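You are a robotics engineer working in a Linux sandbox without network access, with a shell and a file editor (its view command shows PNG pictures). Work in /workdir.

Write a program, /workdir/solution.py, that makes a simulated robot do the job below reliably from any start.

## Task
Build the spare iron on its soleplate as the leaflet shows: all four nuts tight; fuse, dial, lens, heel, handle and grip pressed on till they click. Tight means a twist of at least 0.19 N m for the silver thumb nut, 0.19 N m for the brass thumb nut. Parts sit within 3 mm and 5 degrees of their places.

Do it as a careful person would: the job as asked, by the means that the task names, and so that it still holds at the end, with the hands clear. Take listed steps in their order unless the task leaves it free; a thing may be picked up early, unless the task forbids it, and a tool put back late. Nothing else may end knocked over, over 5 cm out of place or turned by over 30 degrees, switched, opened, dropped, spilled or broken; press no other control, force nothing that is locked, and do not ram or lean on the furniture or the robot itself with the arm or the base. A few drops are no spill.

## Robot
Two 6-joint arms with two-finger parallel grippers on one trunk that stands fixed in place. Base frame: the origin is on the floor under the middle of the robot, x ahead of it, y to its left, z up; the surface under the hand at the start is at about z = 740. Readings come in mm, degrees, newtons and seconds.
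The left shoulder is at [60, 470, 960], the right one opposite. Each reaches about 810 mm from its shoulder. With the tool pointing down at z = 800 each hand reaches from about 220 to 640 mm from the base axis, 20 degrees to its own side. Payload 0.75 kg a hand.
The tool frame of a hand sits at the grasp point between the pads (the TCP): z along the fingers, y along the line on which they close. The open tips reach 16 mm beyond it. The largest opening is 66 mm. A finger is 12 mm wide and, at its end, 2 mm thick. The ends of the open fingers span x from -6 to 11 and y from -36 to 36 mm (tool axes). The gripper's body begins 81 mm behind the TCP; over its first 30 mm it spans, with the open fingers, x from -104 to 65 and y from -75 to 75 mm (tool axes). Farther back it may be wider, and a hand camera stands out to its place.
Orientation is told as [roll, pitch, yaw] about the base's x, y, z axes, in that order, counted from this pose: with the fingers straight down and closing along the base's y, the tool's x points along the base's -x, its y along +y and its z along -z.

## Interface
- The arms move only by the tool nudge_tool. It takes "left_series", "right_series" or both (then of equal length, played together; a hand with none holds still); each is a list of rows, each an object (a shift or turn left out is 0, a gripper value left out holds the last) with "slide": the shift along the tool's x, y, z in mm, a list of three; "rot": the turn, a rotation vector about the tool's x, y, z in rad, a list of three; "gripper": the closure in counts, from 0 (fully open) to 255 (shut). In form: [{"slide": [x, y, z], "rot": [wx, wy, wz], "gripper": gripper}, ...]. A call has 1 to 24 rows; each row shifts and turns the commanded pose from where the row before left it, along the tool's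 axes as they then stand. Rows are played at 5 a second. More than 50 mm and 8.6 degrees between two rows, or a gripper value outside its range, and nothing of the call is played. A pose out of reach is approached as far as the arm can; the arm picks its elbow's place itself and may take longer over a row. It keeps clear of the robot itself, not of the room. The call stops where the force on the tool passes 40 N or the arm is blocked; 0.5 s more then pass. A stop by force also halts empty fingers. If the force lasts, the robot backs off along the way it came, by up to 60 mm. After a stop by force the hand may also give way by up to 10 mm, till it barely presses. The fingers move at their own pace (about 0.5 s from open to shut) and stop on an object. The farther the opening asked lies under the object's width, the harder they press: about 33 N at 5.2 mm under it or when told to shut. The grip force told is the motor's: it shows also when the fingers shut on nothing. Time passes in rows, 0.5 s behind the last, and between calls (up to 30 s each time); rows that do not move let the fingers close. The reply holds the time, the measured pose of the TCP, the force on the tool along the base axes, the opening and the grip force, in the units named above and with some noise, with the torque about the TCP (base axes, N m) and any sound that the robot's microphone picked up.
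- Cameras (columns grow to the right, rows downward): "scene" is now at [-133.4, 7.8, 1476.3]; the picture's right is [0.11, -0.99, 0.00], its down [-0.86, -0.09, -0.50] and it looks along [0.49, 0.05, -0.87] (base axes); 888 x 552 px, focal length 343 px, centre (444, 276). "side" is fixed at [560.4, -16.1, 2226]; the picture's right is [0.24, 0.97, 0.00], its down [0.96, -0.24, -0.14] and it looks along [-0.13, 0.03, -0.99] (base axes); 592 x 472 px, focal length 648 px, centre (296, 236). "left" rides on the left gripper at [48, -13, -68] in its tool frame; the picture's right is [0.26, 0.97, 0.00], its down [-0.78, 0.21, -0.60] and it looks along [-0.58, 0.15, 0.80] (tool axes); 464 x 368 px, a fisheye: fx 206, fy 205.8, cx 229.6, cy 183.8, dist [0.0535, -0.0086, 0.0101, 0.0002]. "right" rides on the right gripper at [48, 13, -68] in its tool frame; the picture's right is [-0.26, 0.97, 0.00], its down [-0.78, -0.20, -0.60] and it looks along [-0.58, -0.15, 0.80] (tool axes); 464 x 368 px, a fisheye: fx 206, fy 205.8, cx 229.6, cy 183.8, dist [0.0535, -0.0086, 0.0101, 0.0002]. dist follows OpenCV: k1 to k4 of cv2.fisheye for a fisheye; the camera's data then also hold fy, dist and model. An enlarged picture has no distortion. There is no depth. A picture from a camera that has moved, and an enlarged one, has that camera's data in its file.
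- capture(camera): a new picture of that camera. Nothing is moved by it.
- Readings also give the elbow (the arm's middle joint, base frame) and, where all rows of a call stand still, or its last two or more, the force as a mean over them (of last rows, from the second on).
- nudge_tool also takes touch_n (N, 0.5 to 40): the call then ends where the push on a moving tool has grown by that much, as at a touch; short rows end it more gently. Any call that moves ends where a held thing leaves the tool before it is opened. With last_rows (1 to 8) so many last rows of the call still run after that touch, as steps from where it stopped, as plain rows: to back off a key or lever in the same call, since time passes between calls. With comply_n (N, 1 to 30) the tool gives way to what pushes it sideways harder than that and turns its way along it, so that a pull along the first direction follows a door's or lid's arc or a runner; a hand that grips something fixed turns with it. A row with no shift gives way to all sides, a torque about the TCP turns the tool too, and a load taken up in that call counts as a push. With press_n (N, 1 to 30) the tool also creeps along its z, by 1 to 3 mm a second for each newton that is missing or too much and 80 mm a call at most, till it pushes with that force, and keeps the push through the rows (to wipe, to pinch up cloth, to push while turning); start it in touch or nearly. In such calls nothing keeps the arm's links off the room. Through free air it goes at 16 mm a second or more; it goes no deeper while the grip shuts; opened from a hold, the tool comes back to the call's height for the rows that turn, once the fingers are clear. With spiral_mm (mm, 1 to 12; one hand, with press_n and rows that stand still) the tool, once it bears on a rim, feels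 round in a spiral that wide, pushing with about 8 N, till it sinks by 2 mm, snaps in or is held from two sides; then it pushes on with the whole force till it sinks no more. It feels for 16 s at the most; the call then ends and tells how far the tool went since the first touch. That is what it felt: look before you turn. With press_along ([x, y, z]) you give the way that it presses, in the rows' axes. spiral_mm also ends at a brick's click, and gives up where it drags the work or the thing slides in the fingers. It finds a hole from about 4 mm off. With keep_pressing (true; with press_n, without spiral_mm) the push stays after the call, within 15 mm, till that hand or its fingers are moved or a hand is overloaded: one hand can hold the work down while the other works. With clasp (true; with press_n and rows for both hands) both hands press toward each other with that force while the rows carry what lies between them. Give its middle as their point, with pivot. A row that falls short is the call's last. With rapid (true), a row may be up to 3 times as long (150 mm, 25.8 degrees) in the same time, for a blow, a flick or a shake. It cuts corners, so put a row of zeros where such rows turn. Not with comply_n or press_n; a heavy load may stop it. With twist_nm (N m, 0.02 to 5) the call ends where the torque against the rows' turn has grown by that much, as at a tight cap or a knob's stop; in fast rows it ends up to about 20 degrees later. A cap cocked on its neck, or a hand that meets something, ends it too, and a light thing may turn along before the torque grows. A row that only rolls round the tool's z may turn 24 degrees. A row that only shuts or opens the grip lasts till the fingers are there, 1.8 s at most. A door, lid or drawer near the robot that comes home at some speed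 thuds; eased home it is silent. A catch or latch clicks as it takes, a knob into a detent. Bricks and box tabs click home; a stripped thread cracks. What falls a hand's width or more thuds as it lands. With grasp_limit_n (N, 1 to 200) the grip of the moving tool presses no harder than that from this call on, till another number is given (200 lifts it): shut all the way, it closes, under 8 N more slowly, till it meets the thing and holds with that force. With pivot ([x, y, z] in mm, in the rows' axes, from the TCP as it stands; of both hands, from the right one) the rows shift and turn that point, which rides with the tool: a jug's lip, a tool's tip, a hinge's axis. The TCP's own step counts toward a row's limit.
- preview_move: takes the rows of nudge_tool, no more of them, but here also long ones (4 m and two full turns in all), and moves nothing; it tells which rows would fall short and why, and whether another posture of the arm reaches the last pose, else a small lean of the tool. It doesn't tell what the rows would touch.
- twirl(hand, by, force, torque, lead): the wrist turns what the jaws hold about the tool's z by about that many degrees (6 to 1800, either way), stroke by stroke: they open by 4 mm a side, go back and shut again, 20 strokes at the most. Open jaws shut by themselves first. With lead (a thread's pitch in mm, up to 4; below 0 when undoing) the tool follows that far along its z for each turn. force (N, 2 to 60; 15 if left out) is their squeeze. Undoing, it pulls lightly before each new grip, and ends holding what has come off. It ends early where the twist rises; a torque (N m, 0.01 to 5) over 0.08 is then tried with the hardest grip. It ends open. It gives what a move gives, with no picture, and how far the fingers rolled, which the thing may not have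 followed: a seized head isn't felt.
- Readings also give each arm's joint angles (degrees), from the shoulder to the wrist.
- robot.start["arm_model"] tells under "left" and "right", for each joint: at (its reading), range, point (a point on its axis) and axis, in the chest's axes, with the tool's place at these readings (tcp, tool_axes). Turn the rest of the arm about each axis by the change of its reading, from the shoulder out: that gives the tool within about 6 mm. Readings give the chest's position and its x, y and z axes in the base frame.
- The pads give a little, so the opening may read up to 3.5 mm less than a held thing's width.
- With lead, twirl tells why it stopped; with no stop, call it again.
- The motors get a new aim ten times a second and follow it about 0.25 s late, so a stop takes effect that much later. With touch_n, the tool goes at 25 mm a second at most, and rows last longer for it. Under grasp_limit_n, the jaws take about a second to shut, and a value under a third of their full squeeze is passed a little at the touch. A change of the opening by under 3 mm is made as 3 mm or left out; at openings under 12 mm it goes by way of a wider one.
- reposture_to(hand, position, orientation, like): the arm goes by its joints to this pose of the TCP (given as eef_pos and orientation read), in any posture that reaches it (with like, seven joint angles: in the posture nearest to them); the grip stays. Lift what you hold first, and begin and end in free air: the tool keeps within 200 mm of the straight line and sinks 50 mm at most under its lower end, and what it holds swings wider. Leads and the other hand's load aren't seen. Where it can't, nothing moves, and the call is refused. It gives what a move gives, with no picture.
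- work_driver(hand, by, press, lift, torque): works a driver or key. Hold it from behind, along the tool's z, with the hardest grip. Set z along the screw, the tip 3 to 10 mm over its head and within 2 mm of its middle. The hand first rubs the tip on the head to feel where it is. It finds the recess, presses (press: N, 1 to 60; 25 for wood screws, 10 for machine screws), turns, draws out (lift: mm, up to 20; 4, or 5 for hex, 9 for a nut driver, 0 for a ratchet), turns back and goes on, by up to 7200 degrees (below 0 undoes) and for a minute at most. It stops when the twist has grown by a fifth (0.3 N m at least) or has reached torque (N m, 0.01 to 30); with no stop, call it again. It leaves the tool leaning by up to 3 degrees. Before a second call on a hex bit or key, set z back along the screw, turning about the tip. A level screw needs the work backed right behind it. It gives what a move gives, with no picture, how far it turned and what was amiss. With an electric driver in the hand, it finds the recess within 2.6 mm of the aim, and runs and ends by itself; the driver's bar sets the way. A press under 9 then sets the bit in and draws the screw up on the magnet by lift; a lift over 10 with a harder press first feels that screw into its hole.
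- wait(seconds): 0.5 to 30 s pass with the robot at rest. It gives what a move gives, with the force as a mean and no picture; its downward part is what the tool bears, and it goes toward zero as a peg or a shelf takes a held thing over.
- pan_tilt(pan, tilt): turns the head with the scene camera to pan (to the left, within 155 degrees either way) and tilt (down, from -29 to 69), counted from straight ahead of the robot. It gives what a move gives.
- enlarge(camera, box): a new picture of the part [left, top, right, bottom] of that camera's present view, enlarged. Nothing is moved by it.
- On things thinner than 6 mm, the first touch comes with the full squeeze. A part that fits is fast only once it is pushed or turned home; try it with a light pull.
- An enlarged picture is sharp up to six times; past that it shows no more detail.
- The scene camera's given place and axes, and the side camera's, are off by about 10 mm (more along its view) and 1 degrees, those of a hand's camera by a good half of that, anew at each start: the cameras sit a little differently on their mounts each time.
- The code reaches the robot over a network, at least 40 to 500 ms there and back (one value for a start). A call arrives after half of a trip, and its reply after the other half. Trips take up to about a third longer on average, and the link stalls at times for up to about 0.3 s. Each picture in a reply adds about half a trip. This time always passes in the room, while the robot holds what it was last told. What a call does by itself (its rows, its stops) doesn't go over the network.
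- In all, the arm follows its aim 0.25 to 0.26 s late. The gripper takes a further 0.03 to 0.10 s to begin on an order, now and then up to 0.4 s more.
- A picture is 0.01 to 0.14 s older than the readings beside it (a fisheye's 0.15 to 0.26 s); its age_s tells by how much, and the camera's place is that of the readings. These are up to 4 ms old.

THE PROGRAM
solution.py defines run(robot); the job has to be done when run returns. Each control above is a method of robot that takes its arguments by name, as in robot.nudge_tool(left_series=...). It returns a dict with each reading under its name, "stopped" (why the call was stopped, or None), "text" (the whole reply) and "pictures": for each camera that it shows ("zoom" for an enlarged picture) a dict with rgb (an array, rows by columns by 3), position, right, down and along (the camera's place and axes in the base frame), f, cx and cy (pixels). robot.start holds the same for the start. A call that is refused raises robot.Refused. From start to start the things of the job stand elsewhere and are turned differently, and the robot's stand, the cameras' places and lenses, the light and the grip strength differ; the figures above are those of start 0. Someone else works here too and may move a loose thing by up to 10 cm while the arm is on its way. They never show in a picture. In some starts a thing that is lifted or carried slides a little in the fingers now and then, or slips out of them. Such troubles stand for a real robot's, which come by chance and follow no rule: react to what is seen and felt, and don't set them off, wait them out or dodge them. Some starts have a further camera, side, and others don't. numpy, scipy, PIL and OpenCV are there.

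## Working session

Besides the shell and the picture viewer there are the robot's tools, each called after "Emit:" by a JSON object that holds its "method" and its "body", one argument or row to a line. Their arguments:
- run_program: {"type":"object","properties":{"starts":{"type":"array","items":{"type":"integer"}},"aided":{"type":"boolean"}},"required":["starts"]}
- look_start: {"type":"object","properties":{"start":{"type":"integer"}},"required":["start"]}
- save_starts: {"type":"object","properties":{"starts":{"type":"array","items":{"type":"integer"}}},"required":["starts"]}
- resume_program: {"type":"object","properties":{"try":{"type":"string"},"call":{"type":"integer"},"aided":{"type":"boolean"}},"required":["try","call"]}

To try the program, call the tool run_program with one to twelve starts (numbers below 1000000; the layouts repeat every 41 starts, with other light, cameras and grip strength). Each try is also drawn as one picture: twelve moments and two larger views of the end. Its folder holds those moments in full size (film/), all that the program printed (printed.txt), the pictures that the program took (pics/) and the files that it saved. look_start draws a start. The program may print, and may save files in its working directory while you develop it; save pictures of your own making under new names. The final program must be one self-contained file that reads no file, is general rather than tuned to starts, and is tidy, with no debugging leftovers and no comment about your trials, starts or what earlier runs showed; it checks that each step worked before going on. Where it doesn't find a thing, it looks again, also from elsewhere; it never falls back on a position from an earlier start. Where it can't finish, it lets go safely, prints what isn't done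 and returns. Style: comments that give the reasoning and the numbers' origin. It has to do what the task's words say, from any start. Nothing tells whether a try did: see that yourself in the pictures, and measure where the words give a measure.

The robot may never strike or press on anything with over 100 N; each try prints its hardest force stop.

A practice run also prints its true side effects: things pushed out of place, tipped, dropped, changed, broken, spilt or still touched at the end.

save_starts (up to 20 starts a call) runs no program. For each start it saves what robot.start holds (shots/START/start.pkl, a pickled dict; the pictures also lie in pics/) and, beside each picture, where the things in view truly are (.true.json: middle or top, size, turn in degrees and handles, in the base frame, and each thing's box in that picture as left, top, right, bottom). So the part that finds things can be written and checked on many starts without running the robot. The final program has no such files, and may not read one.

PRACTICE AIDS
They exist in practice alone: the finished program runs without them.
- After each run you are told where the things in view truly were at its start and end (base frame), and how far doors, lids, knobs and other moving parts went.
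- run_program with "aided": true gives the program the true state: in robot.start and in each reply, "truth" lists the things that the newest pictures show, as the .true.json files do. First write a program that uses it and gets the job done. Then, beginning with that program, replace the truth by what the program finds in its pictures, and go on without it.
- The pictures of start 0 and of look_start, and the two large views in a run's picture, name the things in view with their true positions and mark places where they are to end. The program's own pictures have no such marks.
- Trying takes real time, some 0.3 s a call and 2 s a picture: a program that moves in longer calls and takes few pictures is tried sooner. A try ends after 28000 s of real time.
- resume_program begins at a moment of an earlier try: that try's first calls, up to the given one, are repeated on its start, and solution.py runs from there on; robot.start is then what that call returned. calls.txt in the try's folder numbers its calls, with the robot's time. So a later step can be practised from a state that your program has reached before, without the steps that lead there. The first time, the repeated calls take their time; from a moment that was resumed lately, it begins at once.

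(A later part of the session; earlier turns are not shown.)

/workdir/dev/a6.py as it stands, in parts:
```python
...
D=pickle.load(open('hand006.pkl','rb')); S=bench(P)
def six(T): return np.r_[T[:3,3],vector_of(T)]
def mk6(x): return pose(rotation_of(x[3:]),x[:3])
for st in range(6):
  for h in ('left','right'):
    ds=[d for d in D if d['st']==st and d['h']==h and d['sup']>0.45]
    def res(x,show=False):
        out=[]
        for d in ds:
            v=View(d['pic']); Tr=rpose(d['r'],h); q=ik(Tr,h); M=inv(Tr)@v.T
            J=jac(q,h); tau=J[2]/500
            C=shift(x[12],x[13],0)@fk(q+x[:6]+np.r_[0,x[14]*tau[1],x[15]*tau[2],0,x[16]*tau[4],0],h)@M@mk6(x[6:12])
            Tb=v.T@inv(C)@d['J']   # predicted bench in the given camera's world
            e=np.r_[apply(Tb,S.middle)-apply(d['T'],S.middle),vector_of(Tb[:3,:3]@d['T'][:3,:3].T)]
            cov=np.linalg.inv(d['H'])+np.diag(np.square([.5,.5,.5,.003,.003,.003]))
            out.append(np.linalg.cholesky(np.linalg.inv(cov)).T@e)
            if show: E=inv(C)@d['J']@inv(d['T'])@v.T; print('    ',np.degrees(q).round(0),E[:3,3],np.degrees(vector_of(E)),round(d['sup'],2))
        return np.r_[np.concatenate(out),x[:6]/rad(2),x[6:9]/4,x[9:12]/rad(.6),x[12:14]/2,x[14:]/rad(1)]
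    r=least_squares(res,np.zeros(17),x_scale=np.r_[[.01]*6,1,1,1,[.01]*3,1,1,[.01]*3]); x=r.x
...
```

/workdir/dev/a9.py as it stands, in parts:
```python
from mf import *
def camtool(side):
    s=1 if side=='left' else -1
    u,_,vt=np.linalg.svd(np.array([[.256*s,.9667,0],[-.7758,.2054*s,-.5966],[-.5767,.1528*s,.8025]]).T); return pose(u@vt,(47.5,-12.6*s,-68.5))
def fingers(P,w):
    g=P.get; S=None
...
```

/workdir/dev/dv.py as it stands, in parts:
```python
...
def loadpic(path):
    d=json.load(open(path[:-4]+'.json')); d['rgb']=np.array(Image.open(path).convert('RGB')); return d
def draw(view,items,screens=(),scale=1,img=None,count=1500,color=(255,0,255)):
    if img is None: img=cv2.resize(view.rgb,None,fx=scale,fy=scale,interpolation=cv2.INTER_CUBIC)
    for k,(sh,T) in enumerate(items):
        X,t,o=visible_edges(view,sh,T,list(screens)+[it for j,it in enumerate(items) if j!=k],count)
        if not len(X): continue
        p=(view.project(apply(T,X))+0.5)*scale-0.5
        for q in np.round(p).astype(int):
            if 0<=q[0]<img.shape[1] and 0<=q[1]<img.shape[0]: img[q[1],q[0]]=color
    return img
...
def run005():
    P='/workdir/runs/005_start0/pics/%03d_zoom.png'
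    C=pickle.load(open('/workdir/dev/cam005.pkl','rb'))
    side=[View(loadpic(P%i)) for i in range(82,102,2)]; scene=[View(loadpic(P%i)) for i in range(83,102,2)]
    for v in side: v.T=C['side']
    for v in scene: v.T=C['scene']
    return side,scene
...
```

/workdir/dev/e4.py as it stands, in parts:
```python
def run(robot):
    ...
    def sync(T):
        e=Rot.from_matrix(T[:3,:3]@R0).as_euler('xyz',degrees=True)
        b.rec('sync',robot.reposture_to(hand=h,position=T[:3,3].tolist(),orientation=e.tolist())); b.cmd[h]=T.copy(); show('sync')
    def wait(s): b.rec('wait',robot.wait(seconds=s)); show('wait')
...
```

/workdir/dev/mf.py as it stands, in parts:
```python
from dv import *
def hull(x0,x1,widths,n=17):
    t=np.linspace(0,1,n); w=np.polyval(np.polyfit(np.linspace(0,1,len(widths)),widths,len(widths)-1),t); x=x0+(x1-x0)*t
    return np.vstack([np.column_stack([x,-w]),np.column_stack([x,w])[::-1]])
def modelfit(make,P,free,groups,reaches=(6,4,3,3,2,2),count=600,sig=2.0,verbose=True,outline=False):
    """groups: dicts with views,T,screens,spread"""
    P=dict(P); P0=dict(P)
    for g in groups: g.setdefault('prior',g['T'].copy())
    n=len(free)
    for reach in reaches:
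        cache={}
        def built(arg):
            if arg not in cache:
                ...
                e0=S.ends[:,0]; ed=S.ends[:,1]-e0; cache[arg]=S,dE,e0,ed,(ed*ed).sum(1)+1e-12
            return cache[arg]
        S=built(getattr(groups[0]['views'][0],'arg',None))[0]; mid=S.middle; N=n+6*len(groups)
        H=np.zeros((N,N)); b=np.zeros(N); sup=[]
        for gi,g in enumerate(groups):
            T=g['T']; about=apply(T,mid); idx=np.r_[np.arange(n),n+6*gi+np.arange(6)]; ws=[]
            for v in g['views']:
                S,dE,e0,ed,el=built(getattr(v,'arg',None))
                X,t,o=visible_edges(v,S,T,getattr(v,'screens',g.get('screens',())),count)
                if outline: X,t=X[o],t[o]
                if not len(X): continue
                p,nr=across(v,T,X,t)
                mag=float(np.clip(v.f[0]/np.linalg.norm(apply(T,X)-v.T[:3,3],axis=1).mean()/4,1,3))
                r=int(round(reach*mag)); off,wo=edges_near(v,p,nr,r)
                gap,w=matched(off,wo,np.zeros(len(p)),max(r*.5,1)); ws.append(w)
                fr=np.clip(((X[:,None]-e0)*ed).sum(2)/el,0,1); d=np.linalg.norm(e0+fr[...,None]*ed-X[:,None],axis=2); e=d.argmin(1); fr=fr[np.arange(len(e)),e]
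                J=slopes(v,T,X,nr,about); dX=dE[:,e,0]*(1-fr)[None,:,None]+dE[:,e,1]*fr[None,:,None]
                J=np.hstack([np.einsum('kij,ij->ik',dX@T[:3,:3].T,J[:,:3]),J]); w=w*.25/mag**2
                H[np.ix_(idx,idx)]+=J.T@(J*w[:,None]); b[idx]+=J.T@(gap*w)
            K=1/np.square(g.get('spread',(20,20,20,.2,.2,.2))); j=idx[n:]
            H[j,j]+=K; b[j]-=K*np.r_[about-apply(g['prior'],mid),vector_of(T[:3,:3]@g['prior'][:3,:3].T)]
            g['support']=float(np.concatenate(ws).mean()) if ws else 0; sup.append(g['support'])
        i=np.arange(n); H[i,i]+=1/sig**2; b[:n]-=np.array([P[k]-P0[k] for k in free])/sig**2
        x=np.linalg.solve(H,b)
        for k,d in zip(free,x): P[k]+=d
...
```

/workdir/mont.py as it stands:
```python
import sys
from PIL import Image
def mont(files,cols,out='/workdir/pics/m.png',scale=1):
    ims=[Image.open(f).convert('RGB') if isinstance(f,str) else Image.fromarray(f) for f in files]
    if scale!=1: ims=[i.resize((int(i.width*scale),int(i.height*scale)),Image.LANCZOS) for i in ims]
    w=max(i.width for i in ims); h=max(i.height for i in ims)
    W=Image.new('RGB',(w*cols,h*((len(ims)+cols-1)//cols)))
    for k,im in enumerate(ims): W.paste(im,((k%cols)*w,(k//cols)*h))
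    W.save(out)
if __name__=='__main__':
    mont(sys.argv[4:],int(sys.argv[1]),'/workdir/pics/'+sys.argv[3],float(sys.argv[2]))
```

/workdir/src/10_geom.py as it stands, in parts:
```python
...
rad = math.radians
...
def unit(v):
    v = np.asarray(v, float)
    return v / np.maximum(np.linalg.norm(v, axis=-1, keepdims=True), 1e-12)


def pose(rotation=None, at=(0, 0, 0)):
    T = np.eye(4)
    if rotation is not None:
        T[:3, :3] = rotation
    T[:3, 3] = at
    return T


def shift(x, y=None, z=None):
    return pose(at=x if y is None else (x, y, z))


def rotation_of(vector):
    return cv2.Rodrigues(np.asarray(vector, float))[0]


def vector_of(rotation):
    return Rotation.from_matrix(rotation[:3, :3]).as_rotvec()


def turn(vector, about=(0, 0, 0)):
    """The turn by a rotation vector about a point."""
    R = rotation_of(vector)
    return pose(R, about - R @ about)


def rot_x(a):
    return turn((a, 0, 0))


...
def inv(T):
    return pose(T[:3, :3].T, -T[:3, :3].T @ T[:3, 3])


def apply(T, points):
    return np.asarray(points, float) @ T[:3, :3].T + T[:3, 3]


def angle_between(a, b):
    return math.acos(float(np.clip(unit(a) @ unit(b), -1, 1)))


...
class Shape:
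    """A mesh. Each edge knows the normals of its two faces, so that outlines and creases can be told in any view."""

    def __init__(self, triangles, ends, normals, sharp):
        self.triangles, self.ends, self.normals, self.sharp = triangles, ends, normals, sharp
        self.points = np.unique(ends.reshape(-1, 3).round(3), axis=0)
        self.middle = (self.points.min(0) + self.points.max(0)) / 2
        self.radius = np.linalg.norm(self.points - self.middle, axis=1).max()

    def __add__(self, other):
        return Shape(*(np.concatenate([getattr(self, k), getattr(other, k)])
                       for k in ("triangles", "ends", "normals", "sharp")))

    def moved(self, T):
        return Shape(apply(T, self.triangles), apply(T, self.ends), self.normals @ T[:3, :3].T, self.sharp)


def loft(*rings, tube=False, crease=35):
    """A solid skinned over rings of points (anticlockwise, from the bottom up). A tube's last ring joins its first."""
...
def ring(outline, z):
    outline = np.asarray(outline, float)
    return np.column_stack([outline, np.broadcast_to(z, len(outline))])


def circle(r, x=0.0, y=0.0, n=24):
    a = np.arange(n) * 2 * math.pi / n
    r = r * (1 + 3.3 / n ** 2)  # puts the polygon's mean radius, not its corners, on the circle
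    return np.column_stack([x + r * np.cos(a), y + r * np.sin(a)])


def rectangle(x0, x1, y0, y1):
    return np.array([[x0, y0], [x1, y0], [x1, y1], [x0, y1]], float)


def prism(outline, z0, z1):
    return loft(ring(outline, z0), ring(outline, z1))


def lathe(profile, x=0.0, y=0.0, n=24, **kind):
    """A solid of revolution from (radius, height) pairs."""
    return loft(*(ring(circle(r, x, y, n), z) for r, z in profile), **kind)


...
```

```bash
cd /workdir; python3 - <<'EOF'
s=open('src/10_geom.py').read()
s=s.replace('''    def __init__(self, triangles, ends, normals, sharp):
        self.triangles, self.ends, self.normals, self.sharp = triangles, ends, normals, sharp
''','''    def __init__(self, triangles, ends, normals, sharp, paints=None):
        self.triangles, self.ends, self.normals, self.sharp = triangles, ends, normals, sharp
        self.paints = np.zeros((len(ends), 5)) if paints is None else paints
''').replace('''for k in ("triangles", "ends", "normals", "sharp")))''','''for k in ("triangles", "ends", "normals", "sharp", "paints")))''').replace('''self.normals @ T[:3, :3].T, self.sharp)
''','''self.normals @ T[:3, :3].T, self.sharp, self.paints)

    def painted(self, paint):
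        return Shape(self.triangles, self.ends, self.normals, self.sharp, np.tile(paint, (len(self.ends), 1)))
''').replace('''def prism(outline''','''def hull(rear, tip, half_widths, n=15):
    """The iron's boat-shaped outline, through half widths at even steps from its rear to its tip."""
    t = np.linspace(0, 1, n)
    x = rear + (tip - rear) * t
    w = np.polyval(np.polyfit(np.linspace(0, 1, len(half_widths)), half_widths, len(half_widths) - 1), t)
    return np.vstack([np.column_stack([x, -w]), np.column_stack([x, w])[::-1]])


def prism(outline''').replace('''def angle_between(''','''def six(T):
    """A small pose as its shift and rotation vector."""
    return np.concatenate([T[:3, 3], vector_of(T)])


def from_six(x):
    return pose(rotation_of(x[3:]), x[:3])


def lever(offset):
    """Carries a small (shift, turn) from one point of a rigid body to another, offset from it."""
    A = np.eye(6)
    A[:3, 3:] = np.cross(np.eye(3), offset).T
    return A


def angle_between(''')
open('src/10_geom.py','w').write(s)
EOF
cat > src/30_vision.py <<'EOF'


# ---------------------------------------------------------------------------------------------------------------------
# Fitting models to pictures
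# ---------------------------------------------------------------------------------------------------------------------

def chroma(colours):
    """Red less green and blue less green as shares of the brightness. Shade changes them little."""
    return 3 * (colours[..., ::2] - colours[..., 1:2]) / (colours.sum(-1, keepdims=True) + 12)


def white_balance(rgb):
    """Gains that make the table, the wall and the leaflet grey: they fill most of any wide picture."""
    colours = rgb[::3, ::3, :3].reshape(-1, 3).astype(np.float32)
    colours = colours[(colours.min(1) > 70) & (colours.max(1) < 245)]
    tints, cast = chroma(colours), np.zeros(2)
    for width in (0.15, 0.08, 0.04, 0.03):
        weights = np.exp(-((tints - cast) ** 2).sum(1) / (2 * width ** 2)) + 1e-12
        cast = weights @ tints / weights.sum()
    return np.array([1 / (1 + cast[0]), 1, 1 / (1 + cast[1])], np.float32)


def likeness(colours, paint):
    """From 0 to 1, how well colours suit a paint. Shade deepens a tint by up to 60 %, a sheen pales it by a third."""
    tint, own = chroma(colours), paint[..., :2]
    depth = np.clip((tint * own).sum(-1) / ((own * own).sum(-1) + 1e-9), 0.67, 1.6)
    level = colours.max(-1)
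    off = ((tint - depth[..., None] * own) ** 2).sum(-1) / (paint[..., 2] + 2 / (level + 5)) ** 2
    off = off + (np.maximum(paint[..., 3] - level, 0) / 12) ** 2 + (np.maximum(level - paint[..., 4], 0) / 20) ** 2
    return 1 / (1 + (off / 2) ** 2)


class View:
    """A picture with its camera. The pose T (camera to world) starts as given and is corrected by what is seen."""

    def __init__(self, picture, gains=None):
        self.rgb = np.ascontiguousarray(picture["rgb"][..., :3])
        u, _, vt = np.linalg.svd(np.column_stack([picture["right"], picture["down"], picture["along"]]))
        self.T = pose(u @ vt, picture["position"])
        self.f = np.array([picture["f"], picture.get("fy", picture["f"])], float)
        self.centre = np.array([picture["cx"], picture["cy"]], float) - 0.5  # to the middles of pixels
        self.dist = picture["dist"] if picture.get("model") == "fisheye" else None
        self.size = np.array(self.rgb.shape[1::-1])
        self.gains = white_balance(self.rgb) if gains is None else gains
        self.smooth = cv2.GaussianBlur(self.rgb * self.gains, (0, 0), 0.8)
        self.maps = {}

    def pixels(self, P):
        """Pixels of points given in the camera's axes."""
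        if self.dist is None:
            return P[..., :2] / np.maximum(P[..., 2:], 1e-3) * self.f + self.centre
        r = np.maximum(np.hypot(P[..., 0], P[..., 1]), 1e-9)
        a = np.arctan2(r, P[..., 2])
        k, s = self.dist, a * a
        bent = a * (1 + s * (k[0] + s * (k[1] + s * (k[2] + s * k[3]))))
        return P[..., :2] * (bent / r)[..., None] * self.f + self.centre

    def project(self, points):
        return self.pixels(apply(inv(self.T), points))

    def rays(self, pixels):
        """World directions through pixels."""
        p = (np.asarray(pixels, float) - self.centre) / self.f
        if self.dist is None:
            return unit(np.concatenate([p, np.ones_like(p[..., :1])], -1)) @ self.T[:3, :3].T
        r = np.maximum(np.linalg.norm(p, axis=-1, keepdims=True), 1e-9)
        a, k = r, self.dist
        for _ in range(8):
            s = a * a
            a = r / (1 + s * (k[0] + s * (k[1] + s * (k[2] + s * k[3]))))
        return np.concatenate([p / r * np.sin(a), np.cos(a)], -1) @ self.T[:3, :3].T

    def on_level(self, pixels, z):
        """Where the rays through pixels meet the level z."""
        d = self.rays(pixels)
        return self.T[:3, 3] + d * ((z - self.T[2, 3]) / np.minimum(d[..., 2:], -1e-3))

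    def inside(self, pixels, margin=3):
        ok = ((pixels > margin) & (pixels < self.size - 1 - margin)).all(-1)
        if self.dist is not None:  # the fisheye's picture ends in a circle
            ok &= np.linalg.norm(pixels - self.centre, axis=-1) < 232 - margin
        return ok

    def colours(self, pixels):
        p = np.asarray(pixels, np.float32)
        found = cv2.remap(self.smooth, p.reshape(len(p), -1, 2), None, cv2.INTER_LINEAR, borderMode=cv2.BORDER_REPLICATE)
        return found.reshape(*p.shape[:-1], 3)

    def edge_map(self, blur):
        """Thin edges as (cos, sin) of twice their direction, blurred. A model's outline that lies along an edge
        scores about 1 on it, and clutter scores 0 on average."""
        if blur not in self.maps:
            gx, gy = (cv2.Sobel(self.smooth, cv2.CV_32F, dx, 1 - dx, scale=0.125) for dx in (1, 0))
            c, s = (gx * gx - gy * gy).mean(2), 2 * (gx * gy).mean(2)
            power = np.hypot(c, s) + 1e-6
            a = 0.5 * np.arctan2(s, c)
            y, x = np.indices(power.shape, np.float32)
            crest = np.ones(power.shape, bool)
            for way in (1, -1):
                crest &= power >= cv2.remap(power, x + way * np.cos(a), y + way * np.sin(a), cv2.INTER_LINEAR)
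            strength = crest * edge_worth(np.sqrt(power), self.smooth.mean(2)) / power
            self.maps[blur] = cv2.GaussianBlur(np.dstack([c * strength, s * strength]), (0, 0), blur) * (2.5 * blur)
        return self.maps[blur]


def edge_worth(slope, brightness):
    """0 for a slope within the grain (about 1 grey level a pixel), toward 1 for a clear edge."""
    excess = np.maximum(slope - 0.7, 0)
    return excess / (excess + 0.6 + 0.008 * brightness)


def hidden(P, triangles, slack):
    """Which of the points lie more than slack behind one of the triangles, all in the camera's axes."""
    a, b, c = triangles.transpose(1, 0, 2)
    normal = np.cross(b - a, c - a)
    level = (normal * a).sum(1)
    front = level < 0
    a, b, c, normal, level = a[front], b[front], c[front], normal[front], level[front]
    distance = np.linalg.norm(P, axis=1)
    d = (P / distance[:, None]).astype(np.float32)
    within = d @ np.cross(a, b).T.astype(np.float32) <= 0
    within &= d @ np.cross(b, c).T.astype(np.float32) <= 0
    within &= d @ np.cross(c, a).T.astype(np.float32) <= 0
    i, j = np.nonzero(within)
    depth = level[j] / np.minimum((d[i] * normal[j]).sum(1), -1e-9)
    out = np.zeros(len(P), bool)
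    out[i[depth < distance[i] - slack]] = True
    return out


def screened(view, P, screens):
    """Which of the points (camera's axes) are hidden by one of the screens, which are (shape, pose) pairs."""
    out = np.zeros(len(P), bool)
    d, to_camera = unit(P), inv(view.T)
    for screen, S in screens:
        D = to_camera @ S
        middle = apply(D, screen.middle)
        near = ~out & (np.linalg.norm(middle - d * np.maximum(d @ middle, 0)[:, None], axis=1) < screen.radius)
        if near.any():
            out[near] = hidden(P[near], apply(D, screen.triangles), 0.7)
    return out


class Edges:
    """Points spread over the edges that a view should show of a shape at pose T.

    X holds them in the shape's axes and p in pixels. The normals lie in the picture and point out of an outline.
    """

    def __init__(self, view, shape, T, screens=(), count=300):
        self.view = view
        C = inv(view.T) @ T
        toward = unit(inv(C)[:3, 3] - shape.ends.mean(1))
        facing = np.einsum("ijk,ik->ij", shape.normals, toward)
        outline = facing[:, 0] * facing[:, 1] < 0
        chosen = np.nonzero(outline | shape.sharp & (facing.max(1) > 0))[0]
        ends = shape.ends[chosen]
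        # Long edges are cut up, so that the spacing is even in the picture.
        pieces = np.ceil(np.linalg.norm(ends[:, 1] - ends[:, 0], axis=1) / 8 + 1e-6).astype(int)
        edge = np.repeat(np.arange(len(ends)), pieces)
        step = (ends[edge, 1] - ends[edge, 0]) / pieces[edge, None]
        first = ends[edge, 0] + step * (np.arange(len(edge)) - np.repeat(np.cumsum(pieces) - pieces, pieces))[:, None]
        A, B = apply(C, first), apply(C, first + step)
        a, b = view.pixels(A), view.pixels(B)
        length = np.linalg.norm(b - a, axis=1) * (view.inside(a) | view.inside(b)) * (np.minimum(A[:, 2], B[:, 2]) > 5)
        length = np.minimum(length, view.size.max())
        total = np.cumsum(length)
        n = int(min(count, length.sum() / 2))
        along = (np.arange(n) + 0.5) * length.sum() / max(n, 1)
        k = np.searchsorted(total, along)
        X = first[k] + step[k] * (1 - (total[k] - along) / length[k])[:, None]
        P = apply(C, X)
        keep = view.inside(view.pixels(P))
        keep[keep] = ~screened(view, P[keep], [(shape, T), *screens])
        k, self.X = k[keep], X[keep]
        edge = chosen[edge[k]]
        self.outline, self.paints = outline[edge], shape.paints[edge]
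        self.p = view.pixels(P[keep])
        tangents = unit(step[k])
        tangents[(np.cross(toward[edge], tangents) * shape.normals[edge].sum(1)).sum(1) < 0] *= -1
        t = unit(view.pixels(apply(C, self.X + 0.05 * tangents)) - self.p)
        self.normals = np.column_stack([t[:, 1], -t[:, 0]])

    def __len__(self):
        return len(self.X)

    def scan(self, reach):
        """Finds the picture's edges within reach pixels along each normal, and rates them."""
        s = np.arange(-reach - 3, reach + 4, dtype=np.float32)
        lines = self.p[:, None, :] + s[None, :, None] * self.normals[:, None, :]
        side = 1.5 * np.column_stack([-self.normals[:, 1], self.normals[:, 0]])[:, None, :]
        left, mid, right = (self.view.colours(lines + k * side) for k in (-1, 0, 1))
        profile = (left + mid + right) / 3
        slope = np.sqrt((((profile[:, 3:-1] - profile[:, 1:-3]) / 2) ** 2).mean(2))
        crossing = np.sqrt((((right - left)[:, 3:-3] / 3) ** 2).mean(2))  # an edge that runs another way
        before, here, after = slope[:, :-2], slope[:, 1:-1], slope[:, 2:]
        crest = (here >= before) & (here > after) & (crossing < 0.6 * here + 0.3)
        self.offsets = s[3:-3] + 0.5 * (after - before) / np.maximum(2 * here - before - after, 1e-6) * crest
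        # The camera's sharpening draws a faint second edge beside a strong one.
        strongest = cv2.dilate(np.ascontiguousarray(here, np.float32), np.ones((1, 7), np.uint8))
        worth = edge_worth(here, profile[:, 3:-3].mean(2)) * np.minimum(2 * here / (strongest + 1e-6), 1) ** 2
        # An outline has the shape's paint on its inner side, a crease on either.
        like = likeness(profile, self.paints[:, None, :].astype(np.float32))
        inner, outer = np.maximum(like[:, :-6], like[:, 1:-5]), np.maximum(like[:, 6:], like[:, 5:-1])
        suits = np.where(self.outline[:, None], inner, np.maximum(inner, outer))
        self.worth = crest * worth * (0.1 + 0.9 * suits)
        return self

    def match(self, T, width):
        """With the shape moved to T, each point's offset to its likeliest edge, and the weight of that match."""
        moved = ((self.view.project(apply(T, self.X)) - self.p) * self.normals).sum(1)
        gaps = self.offsets - moved[:, None]
        weights = self.worth / (1 + (gaps / width) ** 2) ** 2
        rows, best = np.arange(len(self)), weights.argmax(1)
        return gaps[rows, best], weights[rows, best]

    def slopes(self, T, about, normals=None):
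        """Pixels moved along the normals per mm of shift and per radian of turn about a point (world axes)."""
        W = apply(T, self.X)
        p = self.view.project(W + 0.01 * np.vstack([np.zeros(3), np.eye(3)])[:, None, :])
        g = ((p[1:] - p[0]) * (self.normals if normals is None else normals)).sum(2).T / 0.01
        return np.hstack([g, np.cross(W - about, g)])

    def best_shifts(self, reach, blur=1.5, stride=1, keep=1):
        """The shifts in the picture, up to reach pixels, that lay the points best on edges, as (score, shift)."""
        edges = self.view.edge_map(blur)[::stride, ::stride]
        r, n = int(reach / stride) + 1, self.normals
        twice = np.column_stack([n[:, 0] ** 2 - n[:, 1] ** 2, 2 * n[:, 0] * n[:, 1]]).astype(np.float32)
        size = np.array(edges.shape[1::-1])
        cells = np.clip(np.round(self.p / stride).astype(int), 0, size - 1)
        low, high = cells.min(0), cells.max(0) + 1
        stencil = np.zeros((*(high - low)[::-1], 2), np.float32)
        np.add.at(stencil, (cells[:, 1] - low[1], cells[:, 0] - low[0]), twice)
        a, b = np.maximum(low - r, 0), np.minimum(high + r, size)
        area = cv2.copyMakeBorder(np.ascontiguousarray(edges[a[1]:b[1], a[0]:b[0]]), a[1] - low[1] + r,
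                                  high[1] + r - b[1], a[0] - low[0] + r, high[0] + r - b[0], cv2.BORDER_CONSTANT)
        score = cv2.matchTemplate(area, stencil, cv2.TM_CCORR) / len(self)
        found = []
        for _ in range(keep):
            y, x = np.unravel_index(score.argmax(), score.shape)
            found.append((float(score[y, x]), np.array([x - r, y - r], float) * stride))
            cv2.circle(score, (int(x), int(y)), int(3 * blur / stride) + 2, -1.0, -1)
        return found


def nudged(T, step, about):
    return shift(step[:3]) @ turn(step[3:], about) @ T


def doubt(shifts, turns, axes=None):
    """The covariance of a pose from its spreads (mm, degrees) along and about the given axes, else the world's."""
    spreads = np.concatenate([np.broadcast_to(shifts, 3), np.radians(np.broadcast_to(turns, 3))])
    A = np.kron(np.eye(2), np.eye(3) if axes is None else axes[:3, :3]) * spreads
    return A @ A.T


class Fit:
    """A fitted pose T, with the share of the model's edges that the picture bears out, the number of points looked at,
    the step from the prior pose and the information that the picture gave (shift of the shape's middle, turn)."""

    def __init__(self, T, support=0.0, count=0, step=np.zeros(6), information=np.zeros((6, 6)), surprise=0.0):
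        self.T, self.support, self.count = T, support, count
        self.step, self.information, self.surprise = step, information, surprise
        # Each point that is borne out speaks for the pose, each one that is not against it.
        self.merit = (support - 0.2) * min(count, 400) ** 0.5 - 0.04 * surprise


def fit(views, shape, T, covariance, screens=(), reaches=(8, 4, 3), count=300, prior=None):
    """Moves a shape till its edges lie on those of the pictures. The covariance (about the shape's middle) says how
    far it is likely to be from the prior pose, which is the first guess unless given."""
    prior = T if prior is None else prior
    stiffness = np.linalg.inv(covariance)

    def off_prior():
        return np.concatenate([apply(T, shape.middle) - apply(prior, shape.middle), vector_of(T @ inv(prior))])

    for reach in reaches:
        looks = [edges.scan(reach) for edges in (Edges(view, shape, T, screens, count) for view in views) if len(edges)]
        if not looks:
            return Fit(T)
        slopes = [edges.slopes(T, apply(T, shape.middle)) for edges in looks]
        for width in np.geomspace(reach * 0.8, max(reach * 0.3, 1.0), 4):
            H, b = np.zeros((6, 6)), np.zeros(6)
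            for edges, J in zip(looks, slopes):
                gap, weight = edges.match(T, width)
                weight = weight * 0.25 / max(width / 2, 1) ** 2  # neighbours share their errors: four count as one
                H += J.T @ (J * weight[:, None])
                b += J.T @ (gap * weight)
            T = nudged(T, np.linalg.solve(H + stiffness, b - stiffness @ off_prior()), apply(T, shape.middle))
    weights = np.concatenate([edges.match(T, 2.5)[1] for edges in looks])
    step = off_prior()
    return Fit(T, float(weights.mean()), len(weights), step, H, float(step @ stiffness @ step))


def locate(views, shape, T, covariance, screens=(), tries=6, enough=0.55, count=300):
    """Like fit, for a pose too uncertain to be fitted at once: the outline is first slid over the first picture, from
    the prior pose and then from poses drawn from its covariance, till one fit is good enough."""
    view, middle, draws = views[0], apply(T, shape.middle), np.random.default_rng(0)
    best = fit(views, shape, T, covariance, screens, count=count)
    for attempt in range(tries):
        if best.support >= enough and best.surprise < 20:
            break
        guess = nudged(T, draws.multivariate_normal(np.zeros(6), covariance), middle) if attempt else T
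        edges = Edges(view, shape, guess, screens, count)
        if len(edges) < 12:
            continue
        about = apply(guess, shape.middle)
        J = np.array([edges.slopes(guess, about, axis).mean(0) for axis in np.eye(2)])
        spread = J @ covariance @ J.T
        reach = min(3.5 * math.sqrt(np.trace(spread)) + 3, 160)
        for _, slid in edges.best_shifts(reach, *((3.0, 2) if reach > 30 else (1.5, 1)), keep=2):
            start = nudged(guess, covariance @ J.T @ np.linalg.solve(spread + 0.01 * np.eye(2), slid), about)
            found = fit(views, shape, start, covariance, screens, (12, 7, 4, 3), count, prior=T)
            best = max(best, found, key=lambda candidate: candidate.merit)
    return best
EOF
cat > src/20_models.py <<'EOF'


# ---------------------------------------------------------------------------------------------------------------------
# The bench, the parts and the hand. Sizes were measured by fitting these shapes to enlarged pictures.
# ---------------------------------------------------------------------------------------------------------------------

# A paint is its chroma (see chroma()), how far that may stray, and its darkest and brightest grey level.
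BLACK = (0.0, 0.0, 0.15, 0, 75)
STEEL = (0.0, 0.0, 0.07, 25, 255)
WOOD = (0.17, -0.28, 0.07, 35, 255)
SLATE = (-0.085, 0.115, 0.05, 20, 170)
GRAPHITE = (-0.03, 0.06, 0.07, 0, 130)

# The bench's axes: the origin lies on the table under the jig's middle, x points to the iron's nose, z up.
TABLE_Z = 740.0
BOARD_TOP, SOLE_TOP = 8.0, 24.5
STUDS = (-50.0, 30.0)
STUD_TOP = 83.5
STUD = [(4, SOLE_TOP), (4, 47.5), (2.9, 49), (2.9, 82), (1.8, STUD_TOP)]
BOARDS = [(-455, -155, -185, 144.5), (155, 455, -185, 144.5)]
JIG = (prism(rectangle(-128, 127.5, -79.7, 79.7), 0, 12.3).painted(SLATE)
       + prism(hull(-112.6, 121.2, (59.3, 64.2, 59, 39.3, 1.2)), 12.3, 16.5).painted(GRAPHITE)
       + (prism(hull(-99.7, 98.2, (47.3, 51, 47.1, 31.5, 1.3)), 16.5, 18.7)
          + prism(hull(-94.1, 89, (41.9, 45.7, 41.8, 27.5, 0.6)), 18.7, SOLE_TOP)
          + lathe(STUD, STUDS[0], 0, 12) + lathe(STUD, STUDS[1], 0, 12)
          + lathe([(2.3, SOLE_TOP), (2.3, 32.3), (1.3, 34.3)], -82, -18, 8)
          + lathe([(2.3, SOLE_TOP), (2.3, 32.3), (1.3, 34.3)], -82, 18, 8)).painted(STEEL))
BENCH = JIG + (prism(rectangle(*BOARDS[0]), 0, BOARD_TOP) + prism(rectangle(*BOARDS[1]), 0, BOARD_TOP)).painted(WOOD)

TIP = np.array([3.5, 0.0, 16.0])  # the middle of the fingertips' edges, in the tool's axes
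OPEN = 66.0


def finger(way):
    """The finger on one side of the shut hand: a tapered blade, the roll on the camera's side and the slide's block."""
    def span(inner, outer):
        return sorted((way * inner, way * outer))

    blade = loft(*(ring(rectangle(-1.7 - 0.355 * back, 8.4 + 0.19 * back, *span(0.1 * back, thick)), TIP[2] - back)
                   for back, thick in ((71.7, 25), (51, 22.7), (26, 12), (0, 1.1))), crease=60)
    roll = prism(circle(9.6, 16.8, 50.1, 16), *span(6.3, 25)).moved(rot_x(rad(-90)))
    return (blade + roll + prism(rectangle(-18.7, 18.7, *span(6.8, 25)), -76, -55.7)).painted(BLACK)


FINGERS = finger(1), finger(-1)


def fingers(width):
    return FINGERS[0].moved(shift(0, width / 2, 0)) + FINGERS[1].moved(shift(0, -width / 2, 0))
EOF
cd dev; python3 - <<'EOF'
s=open('dv.py').read()
s=s.replace("""        X,t,o=visible_edges(view,sh,T,list(screens)+[it for j,it in enumerate(items) if j!=k],count)
        if not len(X): continue
        p=(view.project(apply(T,X))+0.5)*scale-0.5""","""        E=Edges(view,sh,T,list(screens)+[it for j,it in enumerate(items) if j!=k],count)
        if not len(E): continue
        p=(E.p+0.5)*scale-0.5""")
s=s.replace("side=[View(loadpic(P%i)) for i in range(82,102,2)]; scene=[View(loadpic(P%i)) for i in range(83,102,2)]","g1,g2=[white_balance(loadpic('/workdir/runs/005_start0/pics/000_%s.png'%c)['rgb']) for c in ('side','scene')]\n    side=[View(loadpic(P%i),g1) for i in range(82,102,2)]; scene=[View(loadpic(P%i),g2) for i in range(83,102,2)]")
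s+='''def camtool(side):
    s=1 if side=='left' else -1
    u,_,vt=np.linalg.svd(np.array([[.256*s,.9667,0],[-.7758,.2054*s,-.5966],[-.5767,.1528*s,.8025]]).T); return pose(u@vt,(47.5,-12.6*s,-68.5))
'''
open('dv.py','w').write(s)
s=open('mf.py').read()
s=s[:s.index('def hull')]+s[s.index('def modelfit'):]
s=s.replace("""                X,t,o=visible_edges(v,S,T,getattr(v,'screens',g.get('screens',())),count)
                if outline: X,t=X[o],t[o]
                if not len(X): continue
                p,nr=across(v,T,X,t)
""","""                E=Edges(v,S,T,getattr(v,'screens',g.get('screens',())),count); X=E.X
                if not len(X): continue
""").replace("off,wo=edges_near(v,p,nr,r)","E.scan(r)").replace("gap,w=matched(off,wo,np.zeros(len(p)),max(r*.5,1)); ws.append(w)","gap,w=E.match(T,max(r*.5,1)); w=w*(E.outline|(not outline)); ws.append(w)").replace("J=slopes(v,T,X,nr,about)","J=E.slopes(T,about)")
open('mf.py','w').write(s)
EOF
cat > a14.py <<'EOF'
from dv import *
D=pickle.load(open('hand006.pkl','rb')); out=[]; t0=time.time()
for d in D:
    v=View(d['pic']); tool=v.T@inv(camtool(d['h']))
    u=View(d['pic']); u.T=camtool(d['h']); Ff=locate([u],fingers(66),np.eye(4),doubt(4,.5),tries=8,enough=.5)
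    scr=[(fingers(66),tool@Ff.T)]
    A=lever(apply(d['J'],BENCH.middle)-v.T[:3,3]); F=locate([v],BENCH,d['J'],A@doubt(12,3)@A.T,scr,tries=10,enough=.58,count=500)
    E=inv(inv(v.T)@d['T']@shift(0,0,50))@inv(v.T)@F.T@shift(0,0,50)
    print(d['st'],d['h'][0],'fing %.2f'%Ff.support,Ff.T[:3,3],np.degrees(vector_of(Ff.T)),'tip',apply(Ff.T,TIP)-TIP,'| bench %.2f %d'%(F.support,F.count),E[:3,3],v.gains) if d['st']<3 else 0
print(time.time()-t0)
EOF
python3 a14.py
```

```text
0 l fing 0.50 [6.23 0.79 3.69] [-0.09 -0.09  0.28] tip [6.2  0.83 3.69] | bench 0.67 171 [-0.46  0.49 -0.31] [1.   1.   1.03]
0 l fing 0.50 [6.2  0.81 3.66] [-0.09 -0.14  0.35] tip [6.16 0.86 3.67] | bench 0.65 385 [-0.84  0.11  1.59] [1.   1.   1.03]
0 l fing 0.52 [6.26 0.83 3.64] [-0.11 -0.11  0.41] tip [6.23 0.89 3.65] | bench 0.64 434 [0.35 0.97 1.87] [1.   1.   1.03]
0 l fing 0.53 [6.31 0.77 3.64] [-0.19 -0.18  0.37] tip [6.26 0.85 3.65] | bench 0.58 443 [-3.17  2.22 -0.34] [1.   1.   1.03]
0 l fing 0.53 [6.29 0.86 3.59] [-0.07 -0.18  0.42] tip [6.24 0.91 3.6 ] | bench 0.62 436 [0.08 0.08 0.15] [1.   1.   1.04]
0 r fing 0.52 [1.91 5.64 0.23] [-0.43 -0.42 -0.  ] tip [1.79 5.76 0.25] | bench 0.49 147 [ -7.23  -9.07 -14.58] [0.99 1.   1.04]
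0 r fing 0.52 [1.83 5.64 0.23] [-0.4  -0.26 -0.13] tip [1.76 5.74 0.24] | bench 0.54 338 [0.44 0.05 0.99] [0.99 1.   1.04]
0 r fing 0.55 [1.86 5.6  0.21] [-0.43 -0.3  -0.14] tip [1.78 5.72 0.23] | bench 0.62 432 [0.73 0.51 1.52] [0.99 1.   1.03]
0 r fing 0.52 [1.97 5.64 0.19] [-0.44 -0.45 -0.  ] tip [1.84 5.77 0.22] | bench 0.60 411 [-0.41  0.49 -0.26] [0.99 1.   1.04]
0 r fing 0.53 [1.9  5.62 0.19] [-0.42 -0.45  0.01] tip [1.77 5.74 0.22] | bench 0.69 424 [-0.12  0.02 -0.04] [0.99 1.   1.03]
1 l fing 0.51 [-2.76 -4.16 -3.43] [-0.3  -0.11  0.11] tip [-2.79 -4.07 -3.42] | bench 0.66 319 [-2.53 -0.87  4.22] [0.96 1.   1.  ]
1 l fing 0.54 [-2.81 -4.17 -3.46] [-0.32 -0.12  0.15] tip [-2.84 -4.07 -3.45] | bench 0.66 475 [-0.94 -1.33  1.66] [0.96 1.   1.  ]
1 l fing 0.52 [-2.71 -4.09 -3.46] [-0.31 -0.07  0.19] tip [-2.73 -4.   -3.46] | bench 0.70 440 [0.11 0.19 0.11] [0.96 1.   1.  ]
1 l fing 0.51 [-2.77 -4.08 -3.49] [-0.31 -0.09  0.19] tip [-2.8  -3.98 -3.48] | bench 0.62 428 [0.01 0.11 0.21] [0.96 1.   1.  ]
1 l fing 0.55 [-2.75 -4.14 -3.49] [-0.32 -0.13  0.11] tip [-2.79 -4.05 -3.48] | bench 0.62 446 [0.09 0.04 0.12] [0.96 1.   1.  ]
1 r fing 0.53 [ 5.44  7.05 -6.39] [-0.26 -0.29  0.38] tip [ 5.36  7.15 -6.37] | bench 0.56 130 [ 7.01 -2.62 14.32] [1.   1.   0.97]
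1 r fing 0.54 [ 5.62  6.89 -7.1 ] [-0.16 -0.12  0.19] tip [ 5.58  6.94 -7.1 ] | bench 0.50 250 [-2.88 -1.77  4.71] [1.   1.   0.97]
1 r fing 0.52 [ 5.45  6.94 -6.39] [-0.33 -0.32  0.3 ] tip [ 5.36  7.05 -6.37] | bench 0.60 429 [-0.06  0.07 -0.08] [1.   1.   0.96]
1 r fing 0.49 [ 5.51  6.95 -6.5 ] [-0.26 -0.29  0.29] tip [ 5.43  7.04 -6.48] | bench 0.56 407 [-0.34  0.29  0.13] [1.   1.   0.96]
1 r fing 0.53 [ 5.47  6.96 -6.52] [-0.33 -0.33  0.32] tip [ 5.38  7.07 -6.5 ] | bench 0.60 410 [ 0.07  0.03 -0.07] [1.01 1.   0.96]
2 l fing 0.49 [ 2.5  -6.59 -5.79] [ 0.14 -0.02 -0.07] tip [ 2.49 -6.64 -5.79] | bench 0.70 152 [-0.92 -0.34  0.82] [0.95 1.   1.07]
2 l fing 0.57 [ 2.47 -6.61 -5.83] [ 0.19 -0.08 -0.04] tip [ 2.45 -6.66 -5.82] | bench 0.62 356 [ 0.92 -0.14 -1.17] [0.95 1.   1.07]
2 l fing 0.51 [ 2.23 -6.66 -4.64] [ 0.27 -0.34 -0.31] tip [ 2.14 -6.76 -4.62] | bench 0.67 450 [-0.08  0.1   0.03] [0.95 1.   1.08]
2 l fing 0.53 [ 2.48 -6.58 -5.81] [ 0.09 -0.17 -0.09] tip [ 2.43 -6.61 -5.8 ] | bench 0.63 415 [0.   0.21 0.07] [0.95 1.   1.08]
2 l fing 0.57 [ 2.48 -6.65 -5.85] [ 0.16 -0.13 -0.16] tip [ 2.44 -6.7  -5.84] | bench 0.59 437 [0.05 0.03 0.13] [0.95 1.   1.08]
2 r fing 0.50 [ 3.61 -0.16  2.21] [ 0.02  0.   -0.14] tip [ 3.61 -0.17  2.21] | bench 0.50 158 [ -8.36   9.42 -41.81] [0.96 1.   1.1 ]
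2 r fing 0.50 [ 3.55 -0.3   2.18] [-0.11  0.07 -0.23] tip [ 3.57 -0.28  2.17] | bench 0.56 346 [-0.6   1.09 -0.38] [0.96 1.   1.1 ]
2 r fing 0.51 [ 3.64 -0.13  2.18] [ 0.11 -0.02 -0.14] tip [ 3.63 -0.17  2.18] | bench 0.62 406 [2.79 1.06 0.32] [0.96 1.   1.09]
2 r fing 0.50 [ 3.63 -0.23  2.17] [-0.01  0.11 -0.19] tip [ 3.66 -0.24  2.16] | bench 0.60 416 [-0.46  0.37  0.22] [0.96 1.   1.09]
2 r fing 0.50 [ 3.6  -0.26  2.13] [-0.08  0.16 -0.13] tip [ 3.65 -0.24  2.12] | bench 0.70 406 [-0.14 -0.04  0.01] [0.96 1.   1.09]
21.192967176437378
```

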